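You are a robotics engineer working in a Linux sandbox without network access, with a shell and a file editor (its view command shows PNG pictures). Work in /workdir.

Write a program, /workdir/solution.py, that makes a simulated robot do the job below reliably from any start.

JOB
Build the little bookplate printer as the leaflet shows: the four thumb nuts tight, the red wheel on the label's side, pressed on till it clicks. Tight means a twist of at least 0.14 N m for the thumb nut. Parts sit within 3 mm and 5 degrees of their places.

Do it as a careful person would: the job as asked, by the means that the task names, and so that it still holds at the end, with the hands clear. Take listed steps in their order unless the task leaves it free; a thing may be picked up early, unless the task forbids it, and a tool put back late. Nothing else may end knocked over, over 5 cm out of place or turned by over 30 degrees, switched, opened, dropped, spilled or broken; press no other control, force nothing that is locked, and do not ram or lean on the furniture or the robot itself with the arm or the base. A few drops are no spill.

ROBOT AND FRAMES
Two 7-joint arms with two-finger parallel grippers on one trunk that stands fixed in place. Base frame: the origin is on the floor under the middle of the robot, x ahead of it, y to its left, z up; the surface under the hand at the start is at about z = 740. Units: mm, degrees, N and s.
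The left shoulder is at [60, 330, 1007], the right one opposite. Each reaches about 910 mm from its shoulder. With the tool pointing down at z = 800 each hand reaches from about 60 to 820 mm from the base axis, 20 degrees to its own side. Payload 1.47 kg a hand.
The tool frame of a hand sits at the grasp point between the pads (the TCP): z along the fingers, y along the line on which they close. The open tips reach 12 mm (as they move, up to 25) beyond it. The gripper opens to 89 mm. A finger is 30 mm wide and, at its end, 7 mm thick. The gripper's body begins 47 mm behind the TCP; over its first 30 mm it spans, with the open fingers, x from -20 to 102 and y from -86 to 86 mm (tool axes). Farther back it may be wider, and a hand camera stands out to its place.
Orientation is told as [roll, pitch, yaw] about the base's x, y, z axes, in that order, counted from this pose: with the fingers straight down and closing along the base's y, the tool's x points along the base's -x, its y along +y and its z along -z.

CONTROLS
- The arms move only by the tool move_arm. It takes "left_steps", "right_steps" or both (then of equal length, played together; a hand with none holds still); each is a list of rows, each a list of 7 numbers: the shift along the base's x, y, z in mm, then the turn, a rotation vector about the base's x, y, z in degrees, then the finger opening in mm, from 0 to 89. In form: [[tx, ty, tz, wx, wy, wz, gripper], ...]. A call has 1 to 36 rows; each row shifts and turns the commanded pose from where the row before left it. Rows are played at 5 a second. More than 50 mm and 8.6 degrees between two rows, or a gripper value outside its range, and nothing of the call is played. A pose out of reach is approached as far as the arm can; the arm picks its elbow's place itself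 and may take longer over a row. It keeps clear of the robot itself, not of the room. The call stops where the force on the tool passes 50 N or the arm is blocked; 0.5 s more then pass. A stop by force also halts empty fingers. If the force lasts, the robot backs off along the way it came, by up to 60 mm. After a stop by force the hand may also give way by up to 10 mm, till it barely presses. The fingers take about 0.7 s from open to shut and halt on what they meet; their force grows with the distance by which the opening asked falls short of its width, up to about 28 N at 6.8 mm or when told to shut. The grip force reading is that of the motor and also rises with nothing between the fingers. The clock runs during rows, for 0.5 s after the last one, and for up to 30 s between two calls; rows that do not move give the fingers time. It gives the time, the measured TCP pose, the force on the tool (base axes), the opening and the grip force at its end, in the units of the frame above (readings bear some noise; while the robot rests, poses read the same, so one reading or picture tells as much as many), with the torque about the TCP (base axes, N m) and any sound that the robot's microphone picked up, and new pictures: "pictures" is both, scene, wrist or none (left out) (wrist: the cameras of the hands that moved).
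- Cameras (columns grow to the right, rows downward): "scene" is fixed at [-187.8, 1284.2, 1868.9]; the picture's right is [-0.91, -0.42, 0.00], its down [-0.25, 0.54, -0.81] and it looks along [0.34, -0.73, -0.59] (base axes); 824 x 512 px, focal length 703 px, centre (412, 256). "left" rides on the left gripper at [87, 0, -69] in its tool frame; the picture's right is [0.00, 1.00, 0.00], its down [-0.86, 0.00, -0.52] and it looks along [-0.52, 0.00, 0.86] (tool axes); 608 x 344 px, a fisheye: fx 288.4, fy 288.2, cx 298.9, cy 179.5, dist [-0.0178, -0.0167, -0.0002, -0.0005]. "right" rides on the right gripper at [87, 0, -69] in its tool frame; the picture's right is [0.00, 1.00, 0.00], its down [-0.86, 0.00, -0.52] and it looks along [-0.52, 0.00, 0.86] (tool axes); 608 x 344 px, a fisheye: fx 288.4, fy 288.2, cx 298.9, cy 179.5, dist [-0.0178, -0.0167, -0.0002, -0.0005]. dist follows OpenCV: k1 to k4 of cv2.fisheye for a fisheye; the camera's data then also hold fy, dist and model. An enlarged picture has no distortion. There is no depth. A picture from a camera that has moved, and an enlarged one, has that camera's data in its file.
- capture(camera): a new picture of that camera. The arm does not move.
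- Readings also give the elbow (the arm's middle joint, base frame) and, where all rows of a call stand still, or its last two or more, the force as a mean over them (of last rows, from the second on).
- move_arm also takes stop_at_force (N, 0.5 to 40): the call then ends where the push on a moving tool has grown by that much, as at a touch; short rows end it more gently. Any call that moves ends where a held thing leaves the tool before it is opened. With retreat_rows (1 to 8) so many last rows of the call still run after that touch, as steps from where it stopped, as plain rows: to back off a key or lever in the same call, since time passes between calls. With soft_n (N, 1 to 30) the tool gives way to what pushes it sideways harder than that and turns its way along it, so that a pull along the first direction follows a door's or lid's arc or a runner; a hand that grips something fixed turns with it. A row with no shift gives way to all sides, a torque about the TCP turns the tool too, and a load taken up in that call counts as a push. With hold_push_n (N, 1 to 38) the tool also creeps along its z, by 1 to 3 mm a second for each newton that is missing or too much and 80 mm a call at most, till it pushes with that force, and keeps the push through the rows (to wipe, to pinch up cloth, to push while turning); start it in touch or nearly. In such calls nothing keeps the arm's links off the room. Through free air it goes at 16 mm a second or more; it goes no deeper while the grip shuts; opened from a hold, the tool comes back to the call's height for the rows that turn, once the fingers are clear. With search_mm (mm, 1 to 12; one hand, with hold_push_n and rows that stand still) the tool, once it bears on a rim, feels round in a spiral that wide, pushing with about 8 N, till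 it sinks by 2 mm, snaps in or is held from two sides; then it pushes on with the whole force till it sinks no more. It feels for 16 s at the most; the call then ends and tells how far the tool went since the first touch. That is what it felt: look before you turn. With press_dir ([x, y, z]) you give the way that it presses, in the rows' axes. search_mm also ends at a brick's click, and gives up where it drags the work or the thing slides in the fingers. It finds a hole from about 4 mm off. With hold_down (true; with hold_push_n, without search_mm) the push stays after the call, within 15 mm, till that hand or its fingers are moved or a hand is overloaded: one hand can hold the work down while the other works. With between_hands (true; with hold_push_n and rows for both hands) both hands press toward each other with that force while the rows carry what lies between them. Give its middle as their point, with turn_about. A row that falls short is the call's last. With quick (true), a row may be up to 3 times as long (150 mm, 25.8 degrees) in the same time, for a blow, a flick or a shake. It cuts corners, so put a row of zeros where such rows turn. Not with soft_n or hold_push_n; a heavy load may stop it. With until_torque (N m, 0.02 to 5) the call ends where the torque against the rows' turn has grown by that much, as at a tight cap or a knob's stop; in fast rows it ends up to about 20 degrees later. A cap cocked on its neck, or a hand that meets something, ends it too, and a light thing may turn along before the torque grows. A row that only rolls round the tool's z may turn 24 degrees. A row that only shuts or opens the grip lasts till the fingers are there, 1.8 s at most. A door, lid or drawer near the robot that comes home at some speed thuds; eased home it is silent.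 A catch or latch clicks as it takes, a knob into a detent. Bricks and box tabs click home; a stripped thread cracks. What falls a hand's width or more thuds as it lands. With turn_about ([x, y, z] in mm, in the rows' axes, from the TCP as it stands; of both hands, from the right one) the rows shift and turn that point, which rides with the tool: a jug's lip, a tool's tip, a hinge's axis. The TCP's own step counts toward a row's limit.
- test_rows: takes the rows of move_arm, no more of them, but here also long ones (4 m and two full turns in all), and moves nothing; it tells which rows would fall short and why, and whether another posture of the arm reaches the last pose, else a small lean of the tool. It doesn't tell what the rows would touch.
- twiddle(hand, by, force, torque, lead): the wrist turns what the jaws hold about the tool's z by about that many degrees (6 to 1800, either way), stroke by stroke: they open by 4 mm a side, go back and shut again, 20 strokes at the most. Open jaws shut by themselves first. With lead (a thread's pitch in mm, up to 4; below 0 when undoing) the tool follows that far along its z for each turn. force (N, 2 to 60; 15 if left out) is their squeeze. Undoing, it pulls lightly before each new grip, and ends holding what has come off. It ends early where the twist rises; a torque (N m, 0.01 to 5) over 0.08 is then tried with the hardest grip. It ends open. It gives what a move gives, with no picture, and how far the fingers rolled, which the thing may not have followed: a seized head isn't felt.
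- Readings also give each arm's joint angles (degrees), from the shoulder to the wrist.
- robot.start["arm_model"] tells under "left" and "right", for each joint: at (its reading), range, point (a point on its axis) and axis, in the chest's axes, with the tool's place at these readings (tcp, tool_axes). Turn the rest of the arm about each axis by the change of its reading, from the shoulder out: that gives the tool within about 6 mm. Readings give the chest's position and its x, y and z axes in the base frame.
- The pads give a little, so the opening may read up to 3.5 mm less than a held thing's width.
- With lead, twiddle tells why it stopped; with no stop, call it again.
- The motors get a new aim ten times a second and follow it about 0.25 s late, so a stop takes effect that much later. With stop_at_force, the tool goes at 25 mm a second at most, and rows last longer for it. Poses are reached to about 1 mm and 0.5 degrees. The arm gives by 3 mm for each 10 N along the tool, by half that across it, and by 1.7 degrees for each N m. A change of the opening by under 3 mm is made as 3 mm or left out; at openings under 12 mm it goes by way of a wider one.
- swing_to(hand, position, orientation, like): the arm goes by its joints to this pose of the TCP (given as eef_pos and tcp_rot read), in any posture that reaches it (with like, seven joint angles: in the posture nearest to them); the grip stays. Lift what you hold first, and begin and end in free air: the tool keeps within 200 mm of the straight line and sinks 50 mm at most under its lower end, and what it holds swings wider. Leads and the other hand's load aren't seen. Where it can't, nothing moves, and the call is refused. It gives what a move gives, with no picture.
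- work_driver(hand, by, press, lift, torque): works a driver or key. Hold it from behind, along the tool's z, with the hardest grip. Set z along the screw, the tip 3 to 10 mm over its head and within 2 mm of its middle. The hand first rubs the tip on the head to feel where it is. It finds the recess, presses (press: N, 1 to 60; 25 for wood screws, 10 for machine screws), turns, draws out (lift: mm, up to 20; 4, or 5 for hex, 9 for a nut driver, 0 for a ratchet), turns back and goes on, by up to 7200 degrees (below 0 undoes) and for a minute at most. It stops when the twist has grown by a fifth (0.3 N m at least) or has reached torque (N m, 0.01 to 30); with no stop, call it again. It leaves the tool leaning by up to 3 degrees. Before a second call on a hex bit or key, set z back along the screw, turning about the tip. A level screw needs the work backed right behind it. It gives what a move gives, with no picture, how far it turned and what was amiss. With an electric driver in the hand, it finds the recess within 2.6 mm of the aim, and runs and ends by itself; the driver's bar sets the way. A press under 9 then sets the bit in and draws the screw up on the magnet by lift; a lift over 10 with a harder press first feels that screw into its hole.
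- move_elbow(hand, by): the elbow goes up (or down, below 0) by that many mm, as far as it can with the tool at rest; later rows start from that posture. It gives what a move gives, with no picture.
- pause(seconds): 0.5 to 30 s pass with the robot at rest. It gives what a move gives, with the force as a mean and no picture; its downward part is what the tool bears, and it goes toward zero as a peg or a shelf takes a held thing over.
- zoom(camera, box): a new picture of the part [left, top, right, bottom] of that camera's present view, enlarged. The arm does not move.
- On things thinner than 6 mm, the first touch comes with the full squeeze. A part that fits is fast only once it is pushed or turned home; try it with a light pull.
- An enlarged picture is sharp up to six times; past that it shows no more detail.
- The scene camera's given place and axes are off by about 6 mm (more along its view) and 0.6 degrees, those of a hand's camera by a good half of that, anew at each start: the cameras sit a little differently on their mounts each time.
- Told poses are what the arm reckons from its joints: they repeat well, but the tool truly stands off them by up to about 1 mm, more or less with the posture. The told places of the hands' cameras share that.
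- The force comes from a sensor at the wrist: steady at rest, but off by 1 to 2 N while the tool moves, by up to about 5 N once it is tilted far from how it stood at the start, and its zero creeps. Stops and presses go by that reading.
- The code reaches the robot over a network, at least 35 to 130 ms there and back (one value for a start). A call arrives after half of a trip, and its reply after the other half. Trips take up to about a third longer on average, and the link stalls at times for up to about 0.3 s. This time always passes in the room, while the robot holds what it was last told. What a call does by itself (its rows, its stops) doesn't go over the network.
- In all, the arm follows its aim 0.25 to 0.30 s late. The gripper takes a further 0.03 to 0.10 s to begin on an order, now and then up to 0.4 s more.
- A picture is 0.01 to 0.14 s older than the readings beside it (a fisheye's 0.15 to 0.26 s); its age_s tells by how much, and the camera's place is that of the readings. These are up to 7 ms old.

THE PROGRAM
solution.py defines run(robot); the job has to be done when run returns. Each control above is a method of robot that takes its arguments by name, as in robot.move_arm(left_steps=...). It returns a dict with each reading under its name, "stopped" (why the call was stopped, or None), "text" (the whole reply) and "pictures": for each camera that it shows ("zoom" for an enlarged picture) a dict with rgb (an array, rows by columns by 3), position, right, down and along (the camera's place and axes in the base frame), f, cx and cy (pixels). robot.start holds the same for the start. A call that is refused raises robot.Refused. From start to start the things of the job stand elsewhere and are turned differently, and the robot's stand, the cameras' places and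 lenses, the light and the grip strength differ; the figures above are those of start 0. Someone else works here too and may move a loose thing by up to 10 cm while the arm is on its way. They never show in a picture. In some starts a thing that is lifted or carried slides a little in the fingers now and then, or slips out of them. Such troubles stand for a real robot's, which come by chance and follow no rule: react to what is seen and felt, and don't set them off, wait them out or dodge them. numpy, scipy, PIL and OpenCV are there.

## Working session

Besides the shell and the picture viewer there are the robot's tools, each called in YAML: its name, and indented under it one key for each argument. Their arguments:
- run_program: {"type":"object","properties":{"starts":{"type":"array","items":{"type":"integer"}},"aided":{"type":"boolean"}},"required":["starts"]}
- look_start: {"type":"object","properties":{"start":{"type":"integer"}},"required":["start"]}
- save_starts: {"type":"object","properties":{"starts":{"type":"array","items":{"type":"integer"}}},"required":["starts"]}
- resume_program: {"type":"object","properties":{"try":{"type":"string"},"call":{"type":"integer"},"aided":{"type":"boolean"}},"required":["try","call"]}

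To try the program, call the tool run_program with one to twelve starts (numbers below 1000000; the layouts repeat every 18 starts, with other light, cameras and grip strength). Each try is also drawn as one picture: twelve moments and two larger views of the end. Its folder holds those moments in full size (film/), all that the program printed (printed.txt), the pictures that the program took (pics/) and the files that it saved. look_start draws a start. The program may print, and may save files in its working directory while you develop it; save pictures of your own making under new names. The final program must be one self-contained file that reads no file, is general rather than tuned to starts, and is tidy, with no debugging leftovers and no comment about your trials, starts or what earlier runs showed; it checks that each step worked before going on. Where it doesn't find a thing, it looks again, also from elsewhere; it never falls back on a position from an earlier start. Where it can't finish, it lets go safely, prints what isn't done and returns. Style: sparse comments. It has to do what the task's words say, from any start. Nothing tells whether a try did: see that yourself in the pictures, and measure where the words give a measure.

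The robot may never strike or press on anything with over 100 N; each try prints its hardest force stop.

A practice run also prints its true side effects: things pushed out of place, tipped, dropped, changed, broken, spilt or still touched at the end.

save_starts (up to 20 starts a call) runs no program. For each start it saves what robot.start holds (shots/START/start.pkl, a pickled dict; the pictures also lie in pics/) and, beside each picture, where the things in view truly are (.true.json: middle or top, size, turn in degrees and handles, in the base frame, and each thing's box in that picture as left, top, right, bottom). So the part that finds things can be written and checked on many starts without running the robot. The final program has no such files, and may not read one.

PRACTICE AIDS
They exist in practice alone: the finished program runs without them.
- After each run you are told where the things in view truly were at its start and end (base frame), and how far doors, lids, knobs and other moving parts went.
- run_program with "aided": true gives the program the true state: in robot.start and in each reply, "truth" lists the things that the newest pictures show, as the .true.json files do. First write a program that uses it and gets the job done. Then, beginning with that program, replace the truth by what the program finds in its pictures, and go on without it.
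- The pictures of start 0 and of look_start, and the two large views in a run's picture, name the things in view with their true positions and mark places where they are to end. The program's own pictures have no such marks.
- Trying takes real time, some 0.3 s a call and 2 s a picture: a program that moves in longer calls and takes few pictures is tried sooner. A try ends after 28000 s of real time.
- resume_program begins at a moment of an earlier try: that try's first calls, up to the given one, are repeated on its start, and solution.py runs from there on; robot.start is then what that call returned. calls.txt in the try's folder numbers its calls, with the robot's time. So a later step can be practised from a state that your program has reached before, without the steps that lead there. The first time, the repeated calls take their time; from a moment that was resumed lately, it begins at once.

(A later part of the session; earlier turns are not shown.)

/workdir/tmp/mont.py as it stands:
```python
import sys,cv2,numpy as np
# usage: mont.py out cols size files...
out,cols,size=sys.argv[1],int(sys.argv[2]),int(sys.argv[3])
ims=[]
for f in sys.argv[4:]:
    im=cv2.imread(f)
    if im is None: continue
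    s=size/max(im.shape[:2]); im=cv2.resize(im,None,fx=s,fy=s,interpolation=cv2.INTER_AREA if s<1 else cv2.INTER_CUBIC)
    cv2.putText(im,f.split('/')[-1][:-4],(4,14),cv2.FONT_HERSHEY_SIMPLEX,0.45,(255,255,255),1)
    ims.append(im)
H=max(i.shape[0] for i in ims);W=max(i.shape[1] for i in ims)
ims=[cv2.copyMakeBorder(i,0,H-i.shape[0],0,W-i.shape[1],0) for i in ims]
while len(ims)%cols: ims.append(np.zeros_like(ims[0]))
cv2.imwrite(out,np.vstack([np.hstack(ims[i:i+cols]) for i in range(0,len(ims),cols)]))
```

run_program:
  starts: [36,38,40,43,44,45,46,47,48,49,50,53]
  aided: true

```text
start 36: the program ran to its end; ended at 46 s after 40 calls; force stops 0; side effects: none; picture: runs/020_start36/film.png
truly, at the start (base frame, mm): printer base middle [535.0, -60.0, 805.0], turned -90.0 degrees; lower bearing middle [535.0, 78.0, 760.0], turned -171.0 degrees; lower bearing middle [446.0, 288.0, 760.0], turned -40.0 degrees; side block middle [585.0, 245.0, 772.0], turned -90.0 degrees; side block middle [383.0, 89.0, 772.0], turned 55.0 degrees; bearing cap middle [398.0, 392.0, 748.0], turned -1.0 degrees; bearing cap middle [504.0, 150.0, 757.0], turned -45.0 degrees; short roller middle [550.0, -300.0, 767.0], turned -90.0 degrees; long roller middle [537.0, -225.0, 767.0], turned -90.0 degrees; bed plate middle [395.0, -320.0, 761.0], turned -90.0 degrees; felt pad middle [388.0, -60.0, 759.0], turned -90.0 degrees; thumb nut middle [441.0, 48.0, 755.0], turned -90.0 degrees; thumb nut middle [353.0, 168.0, 755.0], turned -169.0 degrees; thumb nut middle [332.0, 295.0, 750.0], turned -38.0 degrees; thumb nut middle [575.0, 338.0, 755.0], turned 65.0 degrees; hand wheel middle [600.0, -422.0, 763.0], turned 67.0 degrees
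truly, at the end (base frame, mm): printer base middle [535.0, -60.0, 805.0], turned -90.0 degrees; lower bearing middle [535.0, 78.0, 760.0], turned -171.0 degrees; lower bearing middle [446.0, 288.0, 760.0], turned -40.0 degrees; side block middle [585.0, 245.0, 772.0], turned -90.0 degrees; side block middle [383.0, 89.0, 772.0], turned 55.0 degrees; bearing cap middle [398.0, 392.0, 748.0], turned -1.0 degrees; bearing cap middle [504.0, 150.0, 757.0], turned -45.0 degrees; short roller middle [550.0, -300.0, 767.0], turned -90.0 degrees; long roller middle [537.0, -225.0, 767.0], turned -90.0 degrees; bed plate middle [395.0, -320.0, 761.0], turned -90.0 degrees; felt pad middle [388.0, -60.0, 759.0], turned -90.0 degrees; thumb nut middle [441.0, 48.0, 755.0], turned -90.0 degrees; thumb nut middle [353.0, 168.0, 755.0], turned -169.0 degrees; thumb nut middle [332.0, 295.0, 750.0], turned -38.0 degrees; thumb nut middle [575.0, 338.0, 755.0], turned 65.0 degrees; hand wheel middle [600.0, -422.0, 763.0], turned 67.0 degrees

start 38: the program ran to its end; ended at 46 s after 40 calls; force stops 0; side effects: none; picture: runs/020_start38/film.png
truly, at the start (base frame, mm): printer base middle [609.0, -57.0, 805.0], turned 105.0 degrees; lower bearing middle [653.0, 143.0, 760.0], turned -176.0 degrees; lower bearing middle [538.0, 137.0, 760.0], turned 74.0 degrees; side block middle [708.0, 279.0, 772.0], turned 95.0 degrees; side block middle [447.0, 346.0, 772.0], turned 74.0 degrees; bearing cap middle [557.0, 367.0, 756.0], turned -97.0 degrees; bearing cap middle [506.0, 371.0, 756.0], turned -86.0 degrees; short roller middle [650.0, -300.0, 767.0], turned -90.0 degrees; long roller middle [637.0, -225.0, 767.0], turned -90.0 degrees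; bed plate middle [495.0, -320.0, 761.0], turned -90.0 degrees; felt pad middle [488.0, -60.0, 759.0], turned -90.0 degrees; thumb nut middle [499.0, 218.0, 755.0], turned -74.0 degrees; thumb nut middle [432.0, 88.0, 751.0], turned -116.0 degrees; thumb nut middle [608.0, 354.0, 755.0], turned -38.0 degrees; thumb nut middle [658.0, 249.0, 755.0], turned 44.0 degrees; hand wheel middle [626.0, -445.0, 763.0], turned -92.0 degrees
truly, at the end (base frame, mm): printer base middle [609.0, -57.0, 805.0], turned 105.0 degrees; lower bearing middle [653.0, 143.0, 760.0], turned -176.0 degrees; lower bearing middle [538.0, 137.0, 760.0], turned 74.0 degrees; side block middle [708.0, 279.0, 772.0], turned 95.0 degrees; side block middle [447.0, 346.0, 772.0], turned 74.0 degrees; bearing cap middle [557.0, 367.0, 756.0], turned -97.0 degrees; bearing cap middle [506.0, 371.0, 756.0], turned -86.0 degrees; short roller middle [650.0, -300.0, 767.0], turned -90.0 degrees; long roller middle [637.0, -225.0, 767.0], turned -90.0 degrees; bed plate middle [495.0, -320.0, 761.0], turned -90.0 degrees; felt pad middle [488.0, -60.0, 759.0], turned -90.0 degrees; thumb nut middle [499.0, 218.0, 755.0], turned -74.0 degrees; thumb nut middle [432.0, 88.0, 751.0], turned -116.0 degrees; thumb nut middle [608.0, 354.0, 755.0], turned -38.0 degrees; thumb nut middle [658.0, 249.0, 755.0], turned 44.0 degrees; hand wheel middle [626.0, -445.0, 763.0], turned -92.0 degrees

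start 40: the program ran to its end; ended at 47 s after 40 calls; force stops 0; side effects: none; picture: runs/020_start40/film.png
truly, at the start (base frame, mm): printer base middle [480.0, 73.0, 805.0], turned -90.0 degrees; lower bearing middle [531.0, 258.0, 760.0], turned -90.0 degrees; lower bearing middle [401.0, 379.0, 760.0], turned -90.0 degrees; side block middle [323.0, 341.0, 772.0], turned 47.0 degrees; side block middle [418.0, 267.0, 772.0], turned 2.0 degrees; bearing cap middle [317.0, 252.0, 757.0], turned -142.0 degrees; bearing cap middle [457.0, 467.0, 757.0], turned -19.0 degrees; short roller middle [495.0, -167.0, 767.0], turned -90.0 degrees; long roller middle [482.0, -92.0, 767.0], turned -90.0 degrees; bed plate middle [340.0, -186.0, 761.0], turned -90.0 degrees; felt pad middle [333.0, 74.0, 759.0], turned -90.0 degrees; thumb nut middle [536.0, 410.0, 755.0], turned 135.0 degrees; thumb nut middle [277.0, 483.0, 750.0], turned -30.0 degrees; thumb nut middle [349.0, 494.0, 755.0], turned -60.0 degrees; thumb nut middle [414.0, 214.0, 755.0], turned 34.0 degrees; hand wheel middle [536.0, -267.0, 763.0], turned 16.0 degrees
truly, at the end (base frame, mm): printer base middle [480.0, 73.0, 805.0], turned -90.0 degrees; lower bearing middle [531.0, 258.0, 760.0], turned -90.0 degrees; lower bearing middle [401.0, 379.0, 760.0], turned -90.0 degrees; side block middle [323.0, 341.0, 772.0], turned 47.0 degrees; side block middle [418.0, 267.0, 772.0], turned 2.0 degrees; bearing cap middle [317.0, 252.0, 757.0], turned -142.0 degrees; bearing cap middle [457.0, 467.0, 757.0], turned -19.0 degrees; short roller middle [495.0, -167.0, 767.0], turned -90.0 degrees; long roller middle [482.0, -92.0, 767.0], turned -90.0 degrees; bed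 plate middle [340.0, -186.0, 761.0], turned -90.0 degrees; felt pad middle [333.0, 74.0, 759.0], turned -90.0 degrees; thumb nut middle [536.0, 410.0, 755.0], turned 135.0 degrees; thumb nut middle [277.0, 483.0, 750.0], turned -30.0 degrees; thumb nut middle [349.0, 494.0, 755.0], turned -60.0 degrees; thumb nut middle [414.0, 214.0, 755.0], turned 34.0 degrees; hand wheel middle [536.0, -267.0, 763.0], turned 16.0 degrees

start 43: the program ran to its end; ended at 45 s after 40 calls; force stops 0; side effects: none; picture: runs/020_start43/film.png
truly, at the start (base frame, mm): printer base middle [585.0, -60.0, 805.0], turned -90.0 degrees; lower bearing middle [635.0, 125.0, 760.0], turned -90.0 degrees; lower bearing middle [480.0, 100.0, 760.0], turned 45.0 degrees; side block middle [622.0, 284.0, 772.0], turned 55.0 degrees; side block middle [596.0, 109.0, 772.0], turned -77.0 degrees; bearing cap middle [545.0, 194.0, 757.0], turned 84.0 degrees; bearing cap middle [376.0, 252.0, 748.0], turned 87.0 degrees; short roller middle [600.0, -300.0, 767.0], turned -90.0 degrees; long roller middle [587.0, -225.0, 767.0], turned -90.0 degrees; bed plate middle [445.0, -320.0, 761.0], turned -90.0 degrees; felt pad middle [438.0, -60.0, 759.0], turned -90.0 degrees; thumb nut middle [540.0, 295.0, 755.0], turned -83.0 degrees; thumb nut middle [477.0, 206.0, 755.0], turned -42.0 degrees; thumb nut middle [489.0, 330.0, 755.0], turned -63.0 degrees; thumb nut middle [401.0, 112.0, 755.0], turned -22.0 degrees; hand wheel middle [526.0, -432.0, 763.0], turned -156.0 degrees
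truly, at the end (base frame, mm): printer base middle [585.0, -60.0, 805.0], turned -90.0 degrees; lower bearing middle [635.0, 125.0, 760.0], turned -90.0 degrees; lower bearing middle [480.0, 100.0, 760.0], turned 45.0 degrees; side block middle [622.0, 284.0, 772.0], turned 55.0 degrees; side block middle [596.0, 109.0, 772.0], turned -77.0 degrees; bearing cap middle [545.0, 194.0, 757.0], turned 84.0 degrees; bearing cap middle [376.0, 252.0, 748.0], turned 87.0 degrees; short roller middle [600.0, -300.0, 767.0], turned -90.0 degrees; long roller middle [587.0, -225.0, 767.0], turned -90.0 degrees; bed plate middle [445.0, -320.0, 761.0], turned -90.0 degrees; felt pad middle [438.0, -60.0, 759.0], turned -90.0 degrees; thumb nut middle [540.0, 295.0, 755.0], turned -83.0 degrees; thumb nut middle [477.0, 206.0, 755.0], turned -42.0 degrees; thumb nut middle [489.0, 330.0, 755.0], turned -63.0 degrees; thumb nut middle [401.0, 112.0, 755.0], turned -22.0 degrees; hand wheel middle [526.0, -432.0, 763.0], turned -156.0 degrees

start 44: the program ran to its end; ended at 49 s after 40 calls; force stops 0; side effects: none; picture: runs/020_start44/film.png
truly, at the start (base frame, mm): printer base middle [502.0, 28.0, 805.0], turned -83.0 degrees; lower bearing middle [580.0, 204.0, 760.0], turned 120.0 degrees; lower bearing middle [387.0, 466.0, 760.0], turned 36.0 degrees; side block middle [495.0, 421.0, 772.0], turned -72.0 degrees; side block middle [518.0, 207.0, 772.0], turned -94.0 degrees; bearing cap middle [468.0, 309.0, 757.0], turned -26.0 degrees; bearing cap middle [537.0, 316.0, 757.0], turned -84.0 degrees; short roller middle [546.0, -196.0, 767.0], turned -90.0 degrees; long roller middle [534.0, -121.0, 767.0], turned -90.0 degrees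; bed plate middle [391.0, -215.0, 761.0], turned -90.0 degrees; felt pad middle [385.0, 45.0, 759.0], turned -90.0 degrees; thumb nut middle [325.0, 308.0, 752.0], turned -86.0 degrees; thumb nut middle [456.0, 226.0, 755.0], turned -19.0 degrees; thumb nut middle [331.0, 367.0, 751.0], turned -56.0 degrees; thumb nut middle [365.0, 170.0, 755.0], turned -94.0 degrees; hand wheel middle [477.0, -360.0, 763.0], turned 47.0 degrees
truly, at the end (base frame, mm): printer base middle [502.0, 28.0, 805.0], turned -83.0 degrees; lower bearing middle [580.0, 204.0, 760.0], turned 120.0 degrees; lower bearing middle [387.0, 466.0, 760.0], turned 36.0 degrees; side block middle [495.0, 421.0, 772.0], turned -72.0 degrees; side block middle [518.0, 207.0, 772.0], turned -94.0 degrees; bearing cap middle [468.0, 309.0, 757.0], turned -26.0 degrees; bearing cap middle [537.0, 316.0, 757.0], turned -84.0 degrees; short roller middle [546.0, -196.0, 767.0], turned -90.0 degrees; long roller middle [534.0, -121.0, 767.0], turned -90.0 degrees; bed plate middle [391.0, -215.0, 761.0], turned -90.0 degrees; felt pad middle [385.0, 45.0, 759.0], turned -90.0 degrees; thumb nut middle [325.0, 308.0, 752.0], turned -86.0 degrees; thumb nut middle [456.0, 226.0, 755.0], turned -19.0 degrees; thumb nut middle [331.0, 367.0, 751.0], turned -56.0 degrees; thumb nut middle [365.0, 170.0, 755.0], turned -94.0 degrees; hand wheel middle [477.0, -360.0, 763.0], turned 47.0 degrees

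start 45: the program ran to its end; ended at 47 s after 40 calls; force stops 0; side effects: none; picture: runs/020_start45/film.png
truly, at the start (base frame, mm): printer base middle [490.0, -35.0, 805.0], turned 89.0 degrees; lower bearing middle [442.0, 334.0, 760.0], turned 100.0 degrees; lower bearing middle [339.0, 410.0, 760.0], turned -34.0 degrees; side block middle [517.0, 387.0, 772.0], turned 73.0 degrees; side block middle [470.0, 175.0, 772.0], turned -90.0 degrees; bearing cap middle [357.0, 88.0, 757.0], turned 180.0 degrees; bearing cap middle [405.0, 175.0, 757.0], turned -90.0 degrees; short roller middle [500.0, -250.0, 767.0], turned -90.0 degrees; long roller middle [487.0, -175.0, 767.0], turned -90.0 degrees; bed plate middle [345.0, -270.0, 761.0], turned -90.0 degrees; felt pad middle [338.0, -10.0, 759.0], turned -90.0 degrees; thumb nut middle [414.0, 257.0, 755.0], turned 99.0 degrees; thumb nut middle [370.0, 270.0, 755.0], turned -21.0 degrees; thumb nut middle [355.0, 135.0, 755.0], turned -146.0 degrees; thumb nut middle [518.0, 175.0, 755.0], turned 23.0 degrees; hand wheel middle [527.0, -431.0, 763.0], turned 133.0 degrees
truly, at the end (base frame, mm): printer base middle [490.0, -35.0, 805.0], turned 89.0 degrees; lower bearing middle [442.0, 334.0, 760.0], turned 100.0 degrees; lower bearing middle [339.0, 410.0, 760.0], turned -34.0 degrees; side block middle [517.0, 387.0, 772.0], turned 73.0 degrees; side block middle [470.0, 175.0, 772.0], turned -90.0 degrees; bearing cap middle [357.0, 88.0, 757.0], turned 180.0 degrees; bearing cap middle [405.0, 175.0, 757.0], turned -90.0 degrees; short roller middle [500.0, -250.0, 767.0], turned -90.0 degrees; long roller middle [487.0, -175.0, 767.0], turned -90.0 degrees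; bed plate middle [345.0, -270.0, 761.0], turned -90.0 degrees; felt pad middle [338.0, -10.0, 759.0], turned -90.0 degrees; thumb nut middle [414.0, 257.0, 755.0], turned 99.0 degrees; thumb nut middle [370.0, 270.0, 755.0], turned -21.0 degrees; thumb nut middle [355.0, 135.0, 755.0], turned -146.0 degrees; thumb nut middle [518.0, 175.0, 755.0], turned 23.0 degrees; hand wheel middle [527.0, -431.0, 763.0], turned 133.0 degrees

start 46: the program ran to its end; ended at 47 s after 40 calls; force stops 0; side effects: none; picture: runs/020_start46/film.png
truly, at the start (base frame, mm): printer base middle [582.0, 129.0, 805.0], turned -90.0 degrees; lower bearing middle [623.0, 288.0, 760.0], turned -45.0 degrees; lower bearing middle [502.0, 434.0, 760.0], turned -90.0 degrees; side block middle [624.0, 424.0, 772.0], turned 65.0 degrees; side block middle [567.0, 314.0, 772.0], turned -90.0 degrees; bearing cap middle [567.0, 434.0, 757.0], turned -90.0 degrees; bearing cap middle [477.0, 281.0, 757.0], turned -84.0 degrees; short roller middle [597.0, -111.0, 767.0], turned -90.0 degrees; long roller middle [585.0, -36.0, 767.0], turned -90.0 degrees; bed plate middle [442.0, -131.0, 761.0], turned -90.0 degrees; felt pad middle [435.0, 129.0, 759.0], turned -90.0 degrees; thumb nut middle [436.0, 541.0, 755.0], turned -169.0 degrees; thumb nut middle [393.0, 273.0, 755.0], turned 179.0 degrees; thumb nut middle [483.0, 524.0, 755.0], turned 53.0 degrees; thumb nut middle [380.0, 360.0, 751.0], turned 33.0 degrees; hand wheel middle [647.0, -217.0, 763.0], turned 157.0 degrees
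truly, at the end (base frame, mm): printer base middle [582.0, 129.0, 805.0], turned -90.0 degrees; lower bearing middle [623.0, 288.0, 760.0], turned -45.0 degrees; lower bearing middle [502.0, 434.0, 760.0], turned -90.0 degrees; side block middle [624.0, 424.0, 772.0], turned 65.0 degrees; side block middle [567.0, 314.0, 772.0], turned -90.0 degrees; bearing cap middle [567.0, 434.0, 757.0], turned -90.0 degrees; bearing cap middle [477.0, 281.0, 757.0], turned -84.0 degrees; short roller middle [597.0, -111.0, 767.0], turned -90.0 degrees; long roller middle [585.0, -36.0, 767.0], turned -90.0 degrees; bed plate middle [442.0, -131.0, 761.0], turned -90.0 degrees; felt pad middle [435.0, 129.0, 759.0], turned -90.0 degrees; thumb nut middle [436.0, 541.0, 755.0], turned -169.0 degrees; thumb nut middle [393.0, 273.0, 755.0], turned 179.0 degrees; thumb nut middle [483.0, 524.0, 755.0], turned 53.0 degrees; thumb nut middle [380.0, 360.0, 751.0], turned 33.0 degrees; hand wheel middle [647.0, -217.0, 763.0], turned 157.0 degrees

start 47: the program ran to its end; ended at 48 s after 40 calls; force stops 0; side effects: none; picture: runs/020_start47/film.png
truly, at the start (base frame, mm): printer base middle [585.0, -10.0, 805.0], turned -90.0 degrees; lower bearing middle [484.0, 239.0, 760.0], turned -43.0 degrees; lower bearing middle [547.0, 399.0, 760.0], turned 155.0 degrees; side block middle [601.0, 309.0, 772.0], turned -76.0 degrees; side block middle [555.0, 169.0, 772.0], turned -79.0 degrees; bearing cap middle [451.0, 307.0, 757.0], turned -8.0 degrees; bearing cap middle [373.0, 233.0, 748.0], turned 93.0 degrees; short roller middle [600.0, -250.0, 767.0], turned -90.0 degrees; long roller middle [587.0, -175.0, 767.0], turned -90.0 degrees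; bed plate middle [445.0, -270.0, 761.0], turned -90.0 degrees; felt pad middle [438.0, -10.0, 759.0], turned -90.0 degrees; thumb nut middle [403.0, 353.0, 755.0], turned 177.0 degrees; thumb nut middle [448.0, 102.0, 755.0], turned -160.0 degrees; thumb nut middle [378.0, 115.0, 752.0], turned -95.0 degrees; thumb nut middle [528.0, 309.0, 755.0], turned -31.0 degrees; hand wheel middle [602.0, -422.0, 763.0], turned 92.0 degrees
truly, at the end (base frame, mm): printer base middle [585.0, -10.0, 805.0], turned -90.0 degrees; lower bearing middle [484.0, 239.0, 760.0], turned -43.0 degrees; lower bearing middle [547.0, 399.0, 760.0], turned 155.0 degrees; side block middle [601.0, 309.0, 772.0], turned -76.0 degrees; side block middle [555.0, 169.0, 772.0], turned -79.0 degrees; bearing cap middle [451.0, 307.0, 757.0], turned -8.0 degrees; bearing cap middle [373.0, 233.0, 748.0], turned 93.0 degrees; short roller middle [600.0, -250.0, 767.0], turned -90.0 degrees; long roller middle [587.0, -175.0, 767.0], turned -90.0 degrees; bed plate middle [445.0, -270.0, 761.0], turned -90.0 degrees; felt pad middle [438.0, -10.0, 759.0], turned -90.0 degrees; thumb nut middle [403.0, 353.0, 755.0], turned 177.0 degrees; thumb nut middle [448.0, 102.0, 755.0], turned -160.0 degrees; thumb nut middle [378.0, 115.0, 752.0], turned -95.0 degrees; thumb nut middle [528.0, 309.0, 755.0], turned -31.0 degrees; hand wheel middle [602.0, -422.0, 763.0], turned 92.0 degrees

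start 48: the program ran to its end; ended at 47 s after 40 calls; force stops 0; side effects: none; picture: runs/020_start48/film.png
truly, at the start (base frame, mm): printer base middle [685.0, 40.0, 805.0], turned -90.0 degrees; lower bearing middle [740.0, 283.0, 760.0], turned 108.0 degrees; lower bearing middle [725.0, 403.0, 760.0], turned 173.0 degrees; side block middle [519.0, 332.0, 772.0], turned 172.0 degrees; side block middle [571.0, 135.0, 772.0], turned 158.0 degrees; bearing cap middle [658.0, 394.0, 757.0], turned -94.0 degrees; bearing cap middle [528.0, 482.0, 754.0], turned 151.0 degrees; short roller middle [700.0, -200.0, 767.0], turned -90.0 degrees; long roller middle [687.0, -125.0, 767.0], turned -90.0 degrees; bed plate middle [545.0, -220.0, 761.0], turned -90.0 degrees; felt pad middle [538.0, 40.0, 759.0], turned -90.0 degrees; thumb nut middle [625.0, 280.0, 755.0], turned 16.0 degrees; thumb nut middle [629.0, 192.0, 755.0], turned 2.0 degrees; thumb nut middle [672.0, 242.0, 755.0], turned -124.0 degrees; thumb nut middle [540.0, 424.0, 755.0], turned 179.0 degrees; hand wheel middle [713.0, -263.0, 763.0], turned -168.0 degrees
truly, at the end (base frame, mm): printer base middle [685.0, 40.0, 805.0], turned -90.0 degrees; lower bearing middle [740.0, 283.0, 760.0], turned 108.0 degrees; lower bearing middle [725.0, 403.0, 760.0], turned 173.0 degrees; side block middle [519.0, 332.0, 772.0], turned 172.0 degrees; side block middle [571.0, 135.0, 772.0], turned 158.0 degrees; bearing cap middle [658.0, 394.0, 757.0], turned -94.0 degrees; bearing cap middle [528.0, 482.0, 754.0], turned 151.0 degrees; short roller middle [700.0, -200.0, 767.0], turned -90.0 degrees; long roller middle [687.0, -125.0, 767.0], turned -90.0 degrees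; bed plate middle [545.0, -220.0, 761.0], turned -90.0 degrees; felt pad middle [538.0, 40.0, 759.0], turned -90.0 degrees; thumb nut middle [625.0, 280.0, 755.0], turned 16.0 degrees; thumb nut middle [629.0, 192.0, 755.0], turned 2.0 degrees; thumb nut middle [672.0, 242.0, 755.0], turned -124.0 degrees; thumb nut middle [540.0, 424.0, 755.0], turned 179.0 degrees; hand wheel middle [713.0, -263.0, 763.0], turned -168.0 degrees

start 49: the program ran to its end; ended at 54 s after 41 calls; force stops 0; side effects: none; picture: runs/020_start49/film.png
truly, at the start (base frame, mm): printer base middle [585.0, 90.0, 805.0], turned -90.0 degrees; lower bearing middle [385.0, 443.0, 759.0], turned 116.0 degrees; lower bearing middle [530.0, 517.0, 760.0], turned 175.0 degrees; side block middle [571.0, 464.0, 772.0], turned -180.0 degrees; side block middle [462.0, 183.0, 772.0], turned 18.0 degrees; bearing cap middle [568.0, 341.0, 757.0], turned -5.0 degrees; bearing cap middle [459.0, 373.0, 757.0], turned 102.0 degrees; short roller middle [600.0, -150.0, 767.0], turned -90.0 degrees; long roller middle [587.0, -75.0, 767.0], turned -90.0 degrees; bed plate middle [445.0, -170.0, 761.0], turned -90.0 degrees; felt pad middle [438.0, 90.0, 759.0], turned -90.0 degrees; thumb nut middle [403.0, 348.0, 755.0], turned -46.0 degrees; thumb nut middle [623.0, 412.0, 755.0], turned -131.0 degrees; thumb nut middle [428.0, 529.0, 748.0], turned -104.0 degrees; thumb nut middle [461.0, 289.0, 755.0], turned 125.0 degrees; hand wheel middle [665.0, -228.0, 763.0], turned 53.0 degrees
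truly, at the end (base frame, mm): printer base middle [585.0, 90.0, 805.0], turned -90.0 degrees; lower bearing middle [385.0, 443.0, 759.0], turned 116.0 degrees; lower bearing middle [530.0, 517.0, 760.0], turned 175.0 degrees; side block middle [571.0, 464.0, 772.0], turned -180.0 degrees; side block middle [462.0, 183.0, 772.0], turned 18.0 degrees; bearing cap middle [568.0, 341.0, 757.0], turned -5.0 degrees; bearing cap middle [459.0, 373.0, 757.0], turned 102.0 degrees; short roller middle [600.0, -150.0, 767.0], turned -90.0 degrees; long roller middle [587.0, -75.0, 767.0], turned -90.0 degrees; bed plate middle [445.0, -170.0, 761.0], turned -90.0 degrees; felt pad middle [438.0, 90.0, 759.0], turned -90.0 degrees; thumb nut middle [403.0, 348.0, 755.0], turned -46.0 degrees; thumb nut middle [623.0, 412.0, 755.0], turned -131.0 degrees; thumb nut middle [428.0, 529.0, 748.0], turned -104.0 degrees; thumb nut middle [461.0, 289.0, 755.0], turned 125.0 degrees; hand wheel middle [665.0, -228.0, 763.0], turned 53.0 degrees

start 50: the program ran to its end; ended at 47 s after 40 calls; force stops 0; side effects: none; picture: runs/020_start50/film.png
truly, at the start (base frame, mm): printer base middle [585.0, 40.0, 805.0], turned -90.0 degrees; lower bearing middle [535.0, 360.0, 760.0], turned 94.0 degrees; lower bearing middle [396.0, 391.0, 760.0], turned -86.0 degrees; side block middle [530.0, 268.0, 772.0], turned -44.0 degrees; side block middle [598.0, 299.0, 772.0], turned -80.0 degrees; bearing cap middle [574.0, 456.0, 757.0], turned -85.0 degrees; bearing cap middle [488.0, 151.0, 757.0], turned -86.0 degrees; short roller middle [600.0, -200.0, 767.0], turned -90.0 degrees; long roller middle [587.0, -125.0, 767.0], turned -90.0 degrees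; bed plate middle [445.0, -220.0, 761.0], turned -90.0 degrees; felt pad middle [438.0, 40.0, 759.0], turned -90.0 degrees; thumb nut middle [635.0, 225.0, 755.0], turned -61.0 degrees; thumb nut middle [441.0, 167.0, 755.0], turned -76.0 degrees; thumb nut middle [374.0, 274.0, 746.0], turned -177.0 degrees; thumb nut middle [382.0, 196.0, 751.0], turned -65.0 degrees; hand wheel middle [617.0, -382.0, 763.0], turned 163.0 degrees
truly, at the end (base frame, mm): printer base middle [585.0, 40.0, 805.0], turned -90.0 degrees; lower bearing middle [535.0, 360.0, 760.0], turned 94.0 degrees; lower bearing middle [396.0, 391.0, 760.0], turned -86.0 degrees; side block middle [530.0, 268.0, 772.0], turned -44.0 degrees; side block middle [598.0, 299.0, 772.0], turned -80.0 degrees; bearing cap middle [574.0, 456.0, 757.0], turned -85.0 degrees; bearing cap middle [488.0, 151.0, 757.0], turned -86.0 degrees; short roller middle [600.0, -200.0, 767.0], turned -90.0 degrees; long roller middle [587.0, -125.0, 767.0], turned -90.0 degrees; bed plate middle [445.0, -220.0, 761.0], turned -90.0 degrees; felt pad middle [438.0, 40.0, 759.0], turned -90.0 degrees; thumb nut middle [635.0, 225.0, 755.0], turned -61.0 degrees; thumb nut middle [441.0, 167.0, 755.0], turned -76.0 degrees; thumb nut middle [374.0, 274.0, 746.0], turned -177.0 degrees; thumb nut middle [382.0, 196.0, 751.0], turned -65.0 degrees; hand wheel middle [617.0, -382.0, 763.0], turned 163.0 degrees

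start 53: the program ran to its end; ended at 47 s after 40 calls; force stops 0; side effects: none; picture: runs/020_start53/film.png
truly, at the start (base frame, mm): printer base middle [635.0, 90.0, 805.0], turned -90.0 degrees; lower bearing middle [685.0, 275.0, 760.0], turned -90.0 degrees; lower bearing middle [508.0, 423.0, 760.0], turned 163.0 degrees; side block middle [685.0, 395.0, 772.0], turned -90.0 degrees; side block middle [648.0, 300.0, 772.0], turned -90.0 degrees; bearing cap middle [621.0, 412.0, 757.0], turned -168.0 degrees; bearing cap middle [587.0, 309.0, 757.0], turned -95.0 degrees; short roller middle [650.0, -150.0, 767.0], turned -90.0 degrees; long roller middle [637.0, -75.0, 767.0], turned -90.0 degrees; bed plate middle [495.0, -170.0, 761.0], turned -90.0 degrees; felt pad middle [488.0, 90.0, 759.0], turned -90.0 degrees; thumb nut middle [503.0, 310.0, 755.0], turned -140.0 degrees; thumb nut middle [429.0, 430.0, 748.0], turned -138.0 degrees; thumb nut middle [511.0, 476.0, 755.0], turned -4.0 degrees; thumb nut middle [443.0, 299.0, 755.0], turned 139.0 degrees; hand wheel middle [685.0, -308.0, 763.0], turned 84.0 degrees
truly, at the end (base frame, mm): printer base middle [635.0, 90.0, 805.0], turned -90.0 degrees; lower bearing middle [685.0, 275.0, 760.0], turned -90.0 degrees; lower bearing middle [508.0, 423.0, 760.0], turned 163.0 degrees; side block middle [685.0, 395.0, 772.0], turned -90.0 degrees; side block middle [648.0, 300.0, 772.0], turned -90.0 degrees; bearing cap middle [621.0, 412.0, 757.0], turned -168.0 degrees; bearing cap middle [587.0, 309.0, 757.0], turned -95.0 degrees; short roller middle [650.0, -150.0, 767.0], turned -90.0 degrees; long roller middle [637.0, -75.0, 767.0], turned -90.0 degrees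; bed plate middle [495.0, -170.0, 761.0], turned -90.0 degrees; felt pad middle [488.0, 90.0, 759.0], turned -90.0 degrees; thumb nut middle [503.0, 310.0, 755.0], turned -140.0 degrees; thumb nut middle [429.0, 430.0, 748.0], turned -138.0 degrees; thumb nut middle [511.0, 476.0, 755.0], turned -4.0 degrees; thumb nut middle [443.0, 299.0, 755.0], turned 139.0 degrees; hand wheel middle [685.0, -308.0, 763.0], turned 84.0 degrees
```

```bash
cd /workdir && python3 tmp/mont.py tmp/m_a.png 4 420 runs/020_start36/v/00{1,2}.png runs/020_start48/v/00{1,2}.png runs/020_start{36,38,40,44}/v/013.png; grep calib runs/020_*/log.txt | cut -c1-110
```

```text
runs/020_start36/log.txt:calibrated left [ 84.43  -0.41 -69.91] 0.9819265513709097 (0, 0, 0)
runs/020_start36/log.txt:calibrated right [ 86.04  -0.35 -65.61] 0.9431818181818182 (0, 0, 0)
runs/020_start38/log.txt:calibrated left [ 88.12  -1.98 -71.18] 0.9940868358720433 (0, 0, 0)
runs/020_start38/log.txt:calibrated right [ 88.54   0.55 -72.16] 0.9986680737047484 (0, 0, 0)
runs/020_start40/log.txt:calibrated left [ 84.3   -2.89 -69.66] 0.9748635417358442 (0, 0, 0)
runs/020_start40/log.txt:calibrated right [ 88.32   3.21 -74.19] 0.9793512533334169 (0, 0, 0)
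runs/020_start43/log.txt:calibrated left [ 87.97   4.52 -73.44] 0.9809088884203723 (-2.5, 0, 0)
runs/020_start43/log.txt:calibrated right [ 85.19   2.92 -72.27] 0.9810133856354337 (0, -2.5, 0)
runs/020_start44/log.txt:calibrated left [ 85.34  -4.39 -69.73] 0.9962121212121212 (2.5, 0, 0)
runs/020_start44/log.txt:calibrated right [ 87.19   0.25 -70.63] 0.9873060965628335 (0, 0, 0)
runs/020_start45/log.txt:calibrated left [ 84.55   0.27 -71.4 ] 0.9924242424242424 (0, 0, 0)
runs/020_start45/log.txt:calibrated right [ 84.77  -1.09 -75.01] 0.9962121212121212 (0, 0, 0)
runs/020_start46/log.txt:calibrated left [ 89.6    1.9  -67.43] 0.9924242424242424 (0, 0, 0)
runs/020_start46/log.txt:calibrated right [ 88.46   2.77 -69.55] 0.985351102708867 (0, 2.5, 0)
runs/020_start47/log.txt:calibrated left [ 91.64  -1.69 -67.87] 0.9959354013430349 (0, 0, 0)
runs/020_start47/log.txt:calibrated right [ 93.29  -0.99 -74.73] 0.9886363636363636 (0, 0, 0)
runs/020_start48/log.txt:calibrated left [ 87.82   2.01 -70.82] 0.9874835424125195 (0, 0, 0)
runs/020_start48/log.txt:calibrated right [ 87.27   0.59 -69.91] 0.9771582822908055 (0, 0, 0)
runs/020_start49/log.txt:calibrated left [ 84.05  -3.64 -72.76] 0.9979395776083975 (0, -2.5, 0)
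runs/020_start49/log.txt:calibrated right [ 84.9    5.11 -68.36] 0.9166666666666666 (5, 5, 6)
runs/020_start50/log.txt:calibrated left [ 86.22   4.58 -65.  ] 0.9935529712926258 (-2.5, 0, 0)
runs/020_start50/log.txt:calibrated right [ 85.98  -4.32 -73.12] 0.9886363636363636 (0, -2.5, 0)
runs/020_start53/log.txt:calibrated left [ 87.25   0.33 -69.44] 0.9962121212121212 (0, 0, 0)
runs/020_start53/log.txt:calibrated right [ 87.2    1.21 -65.91] 0.9696969696969697 (0, 0, 0)
```

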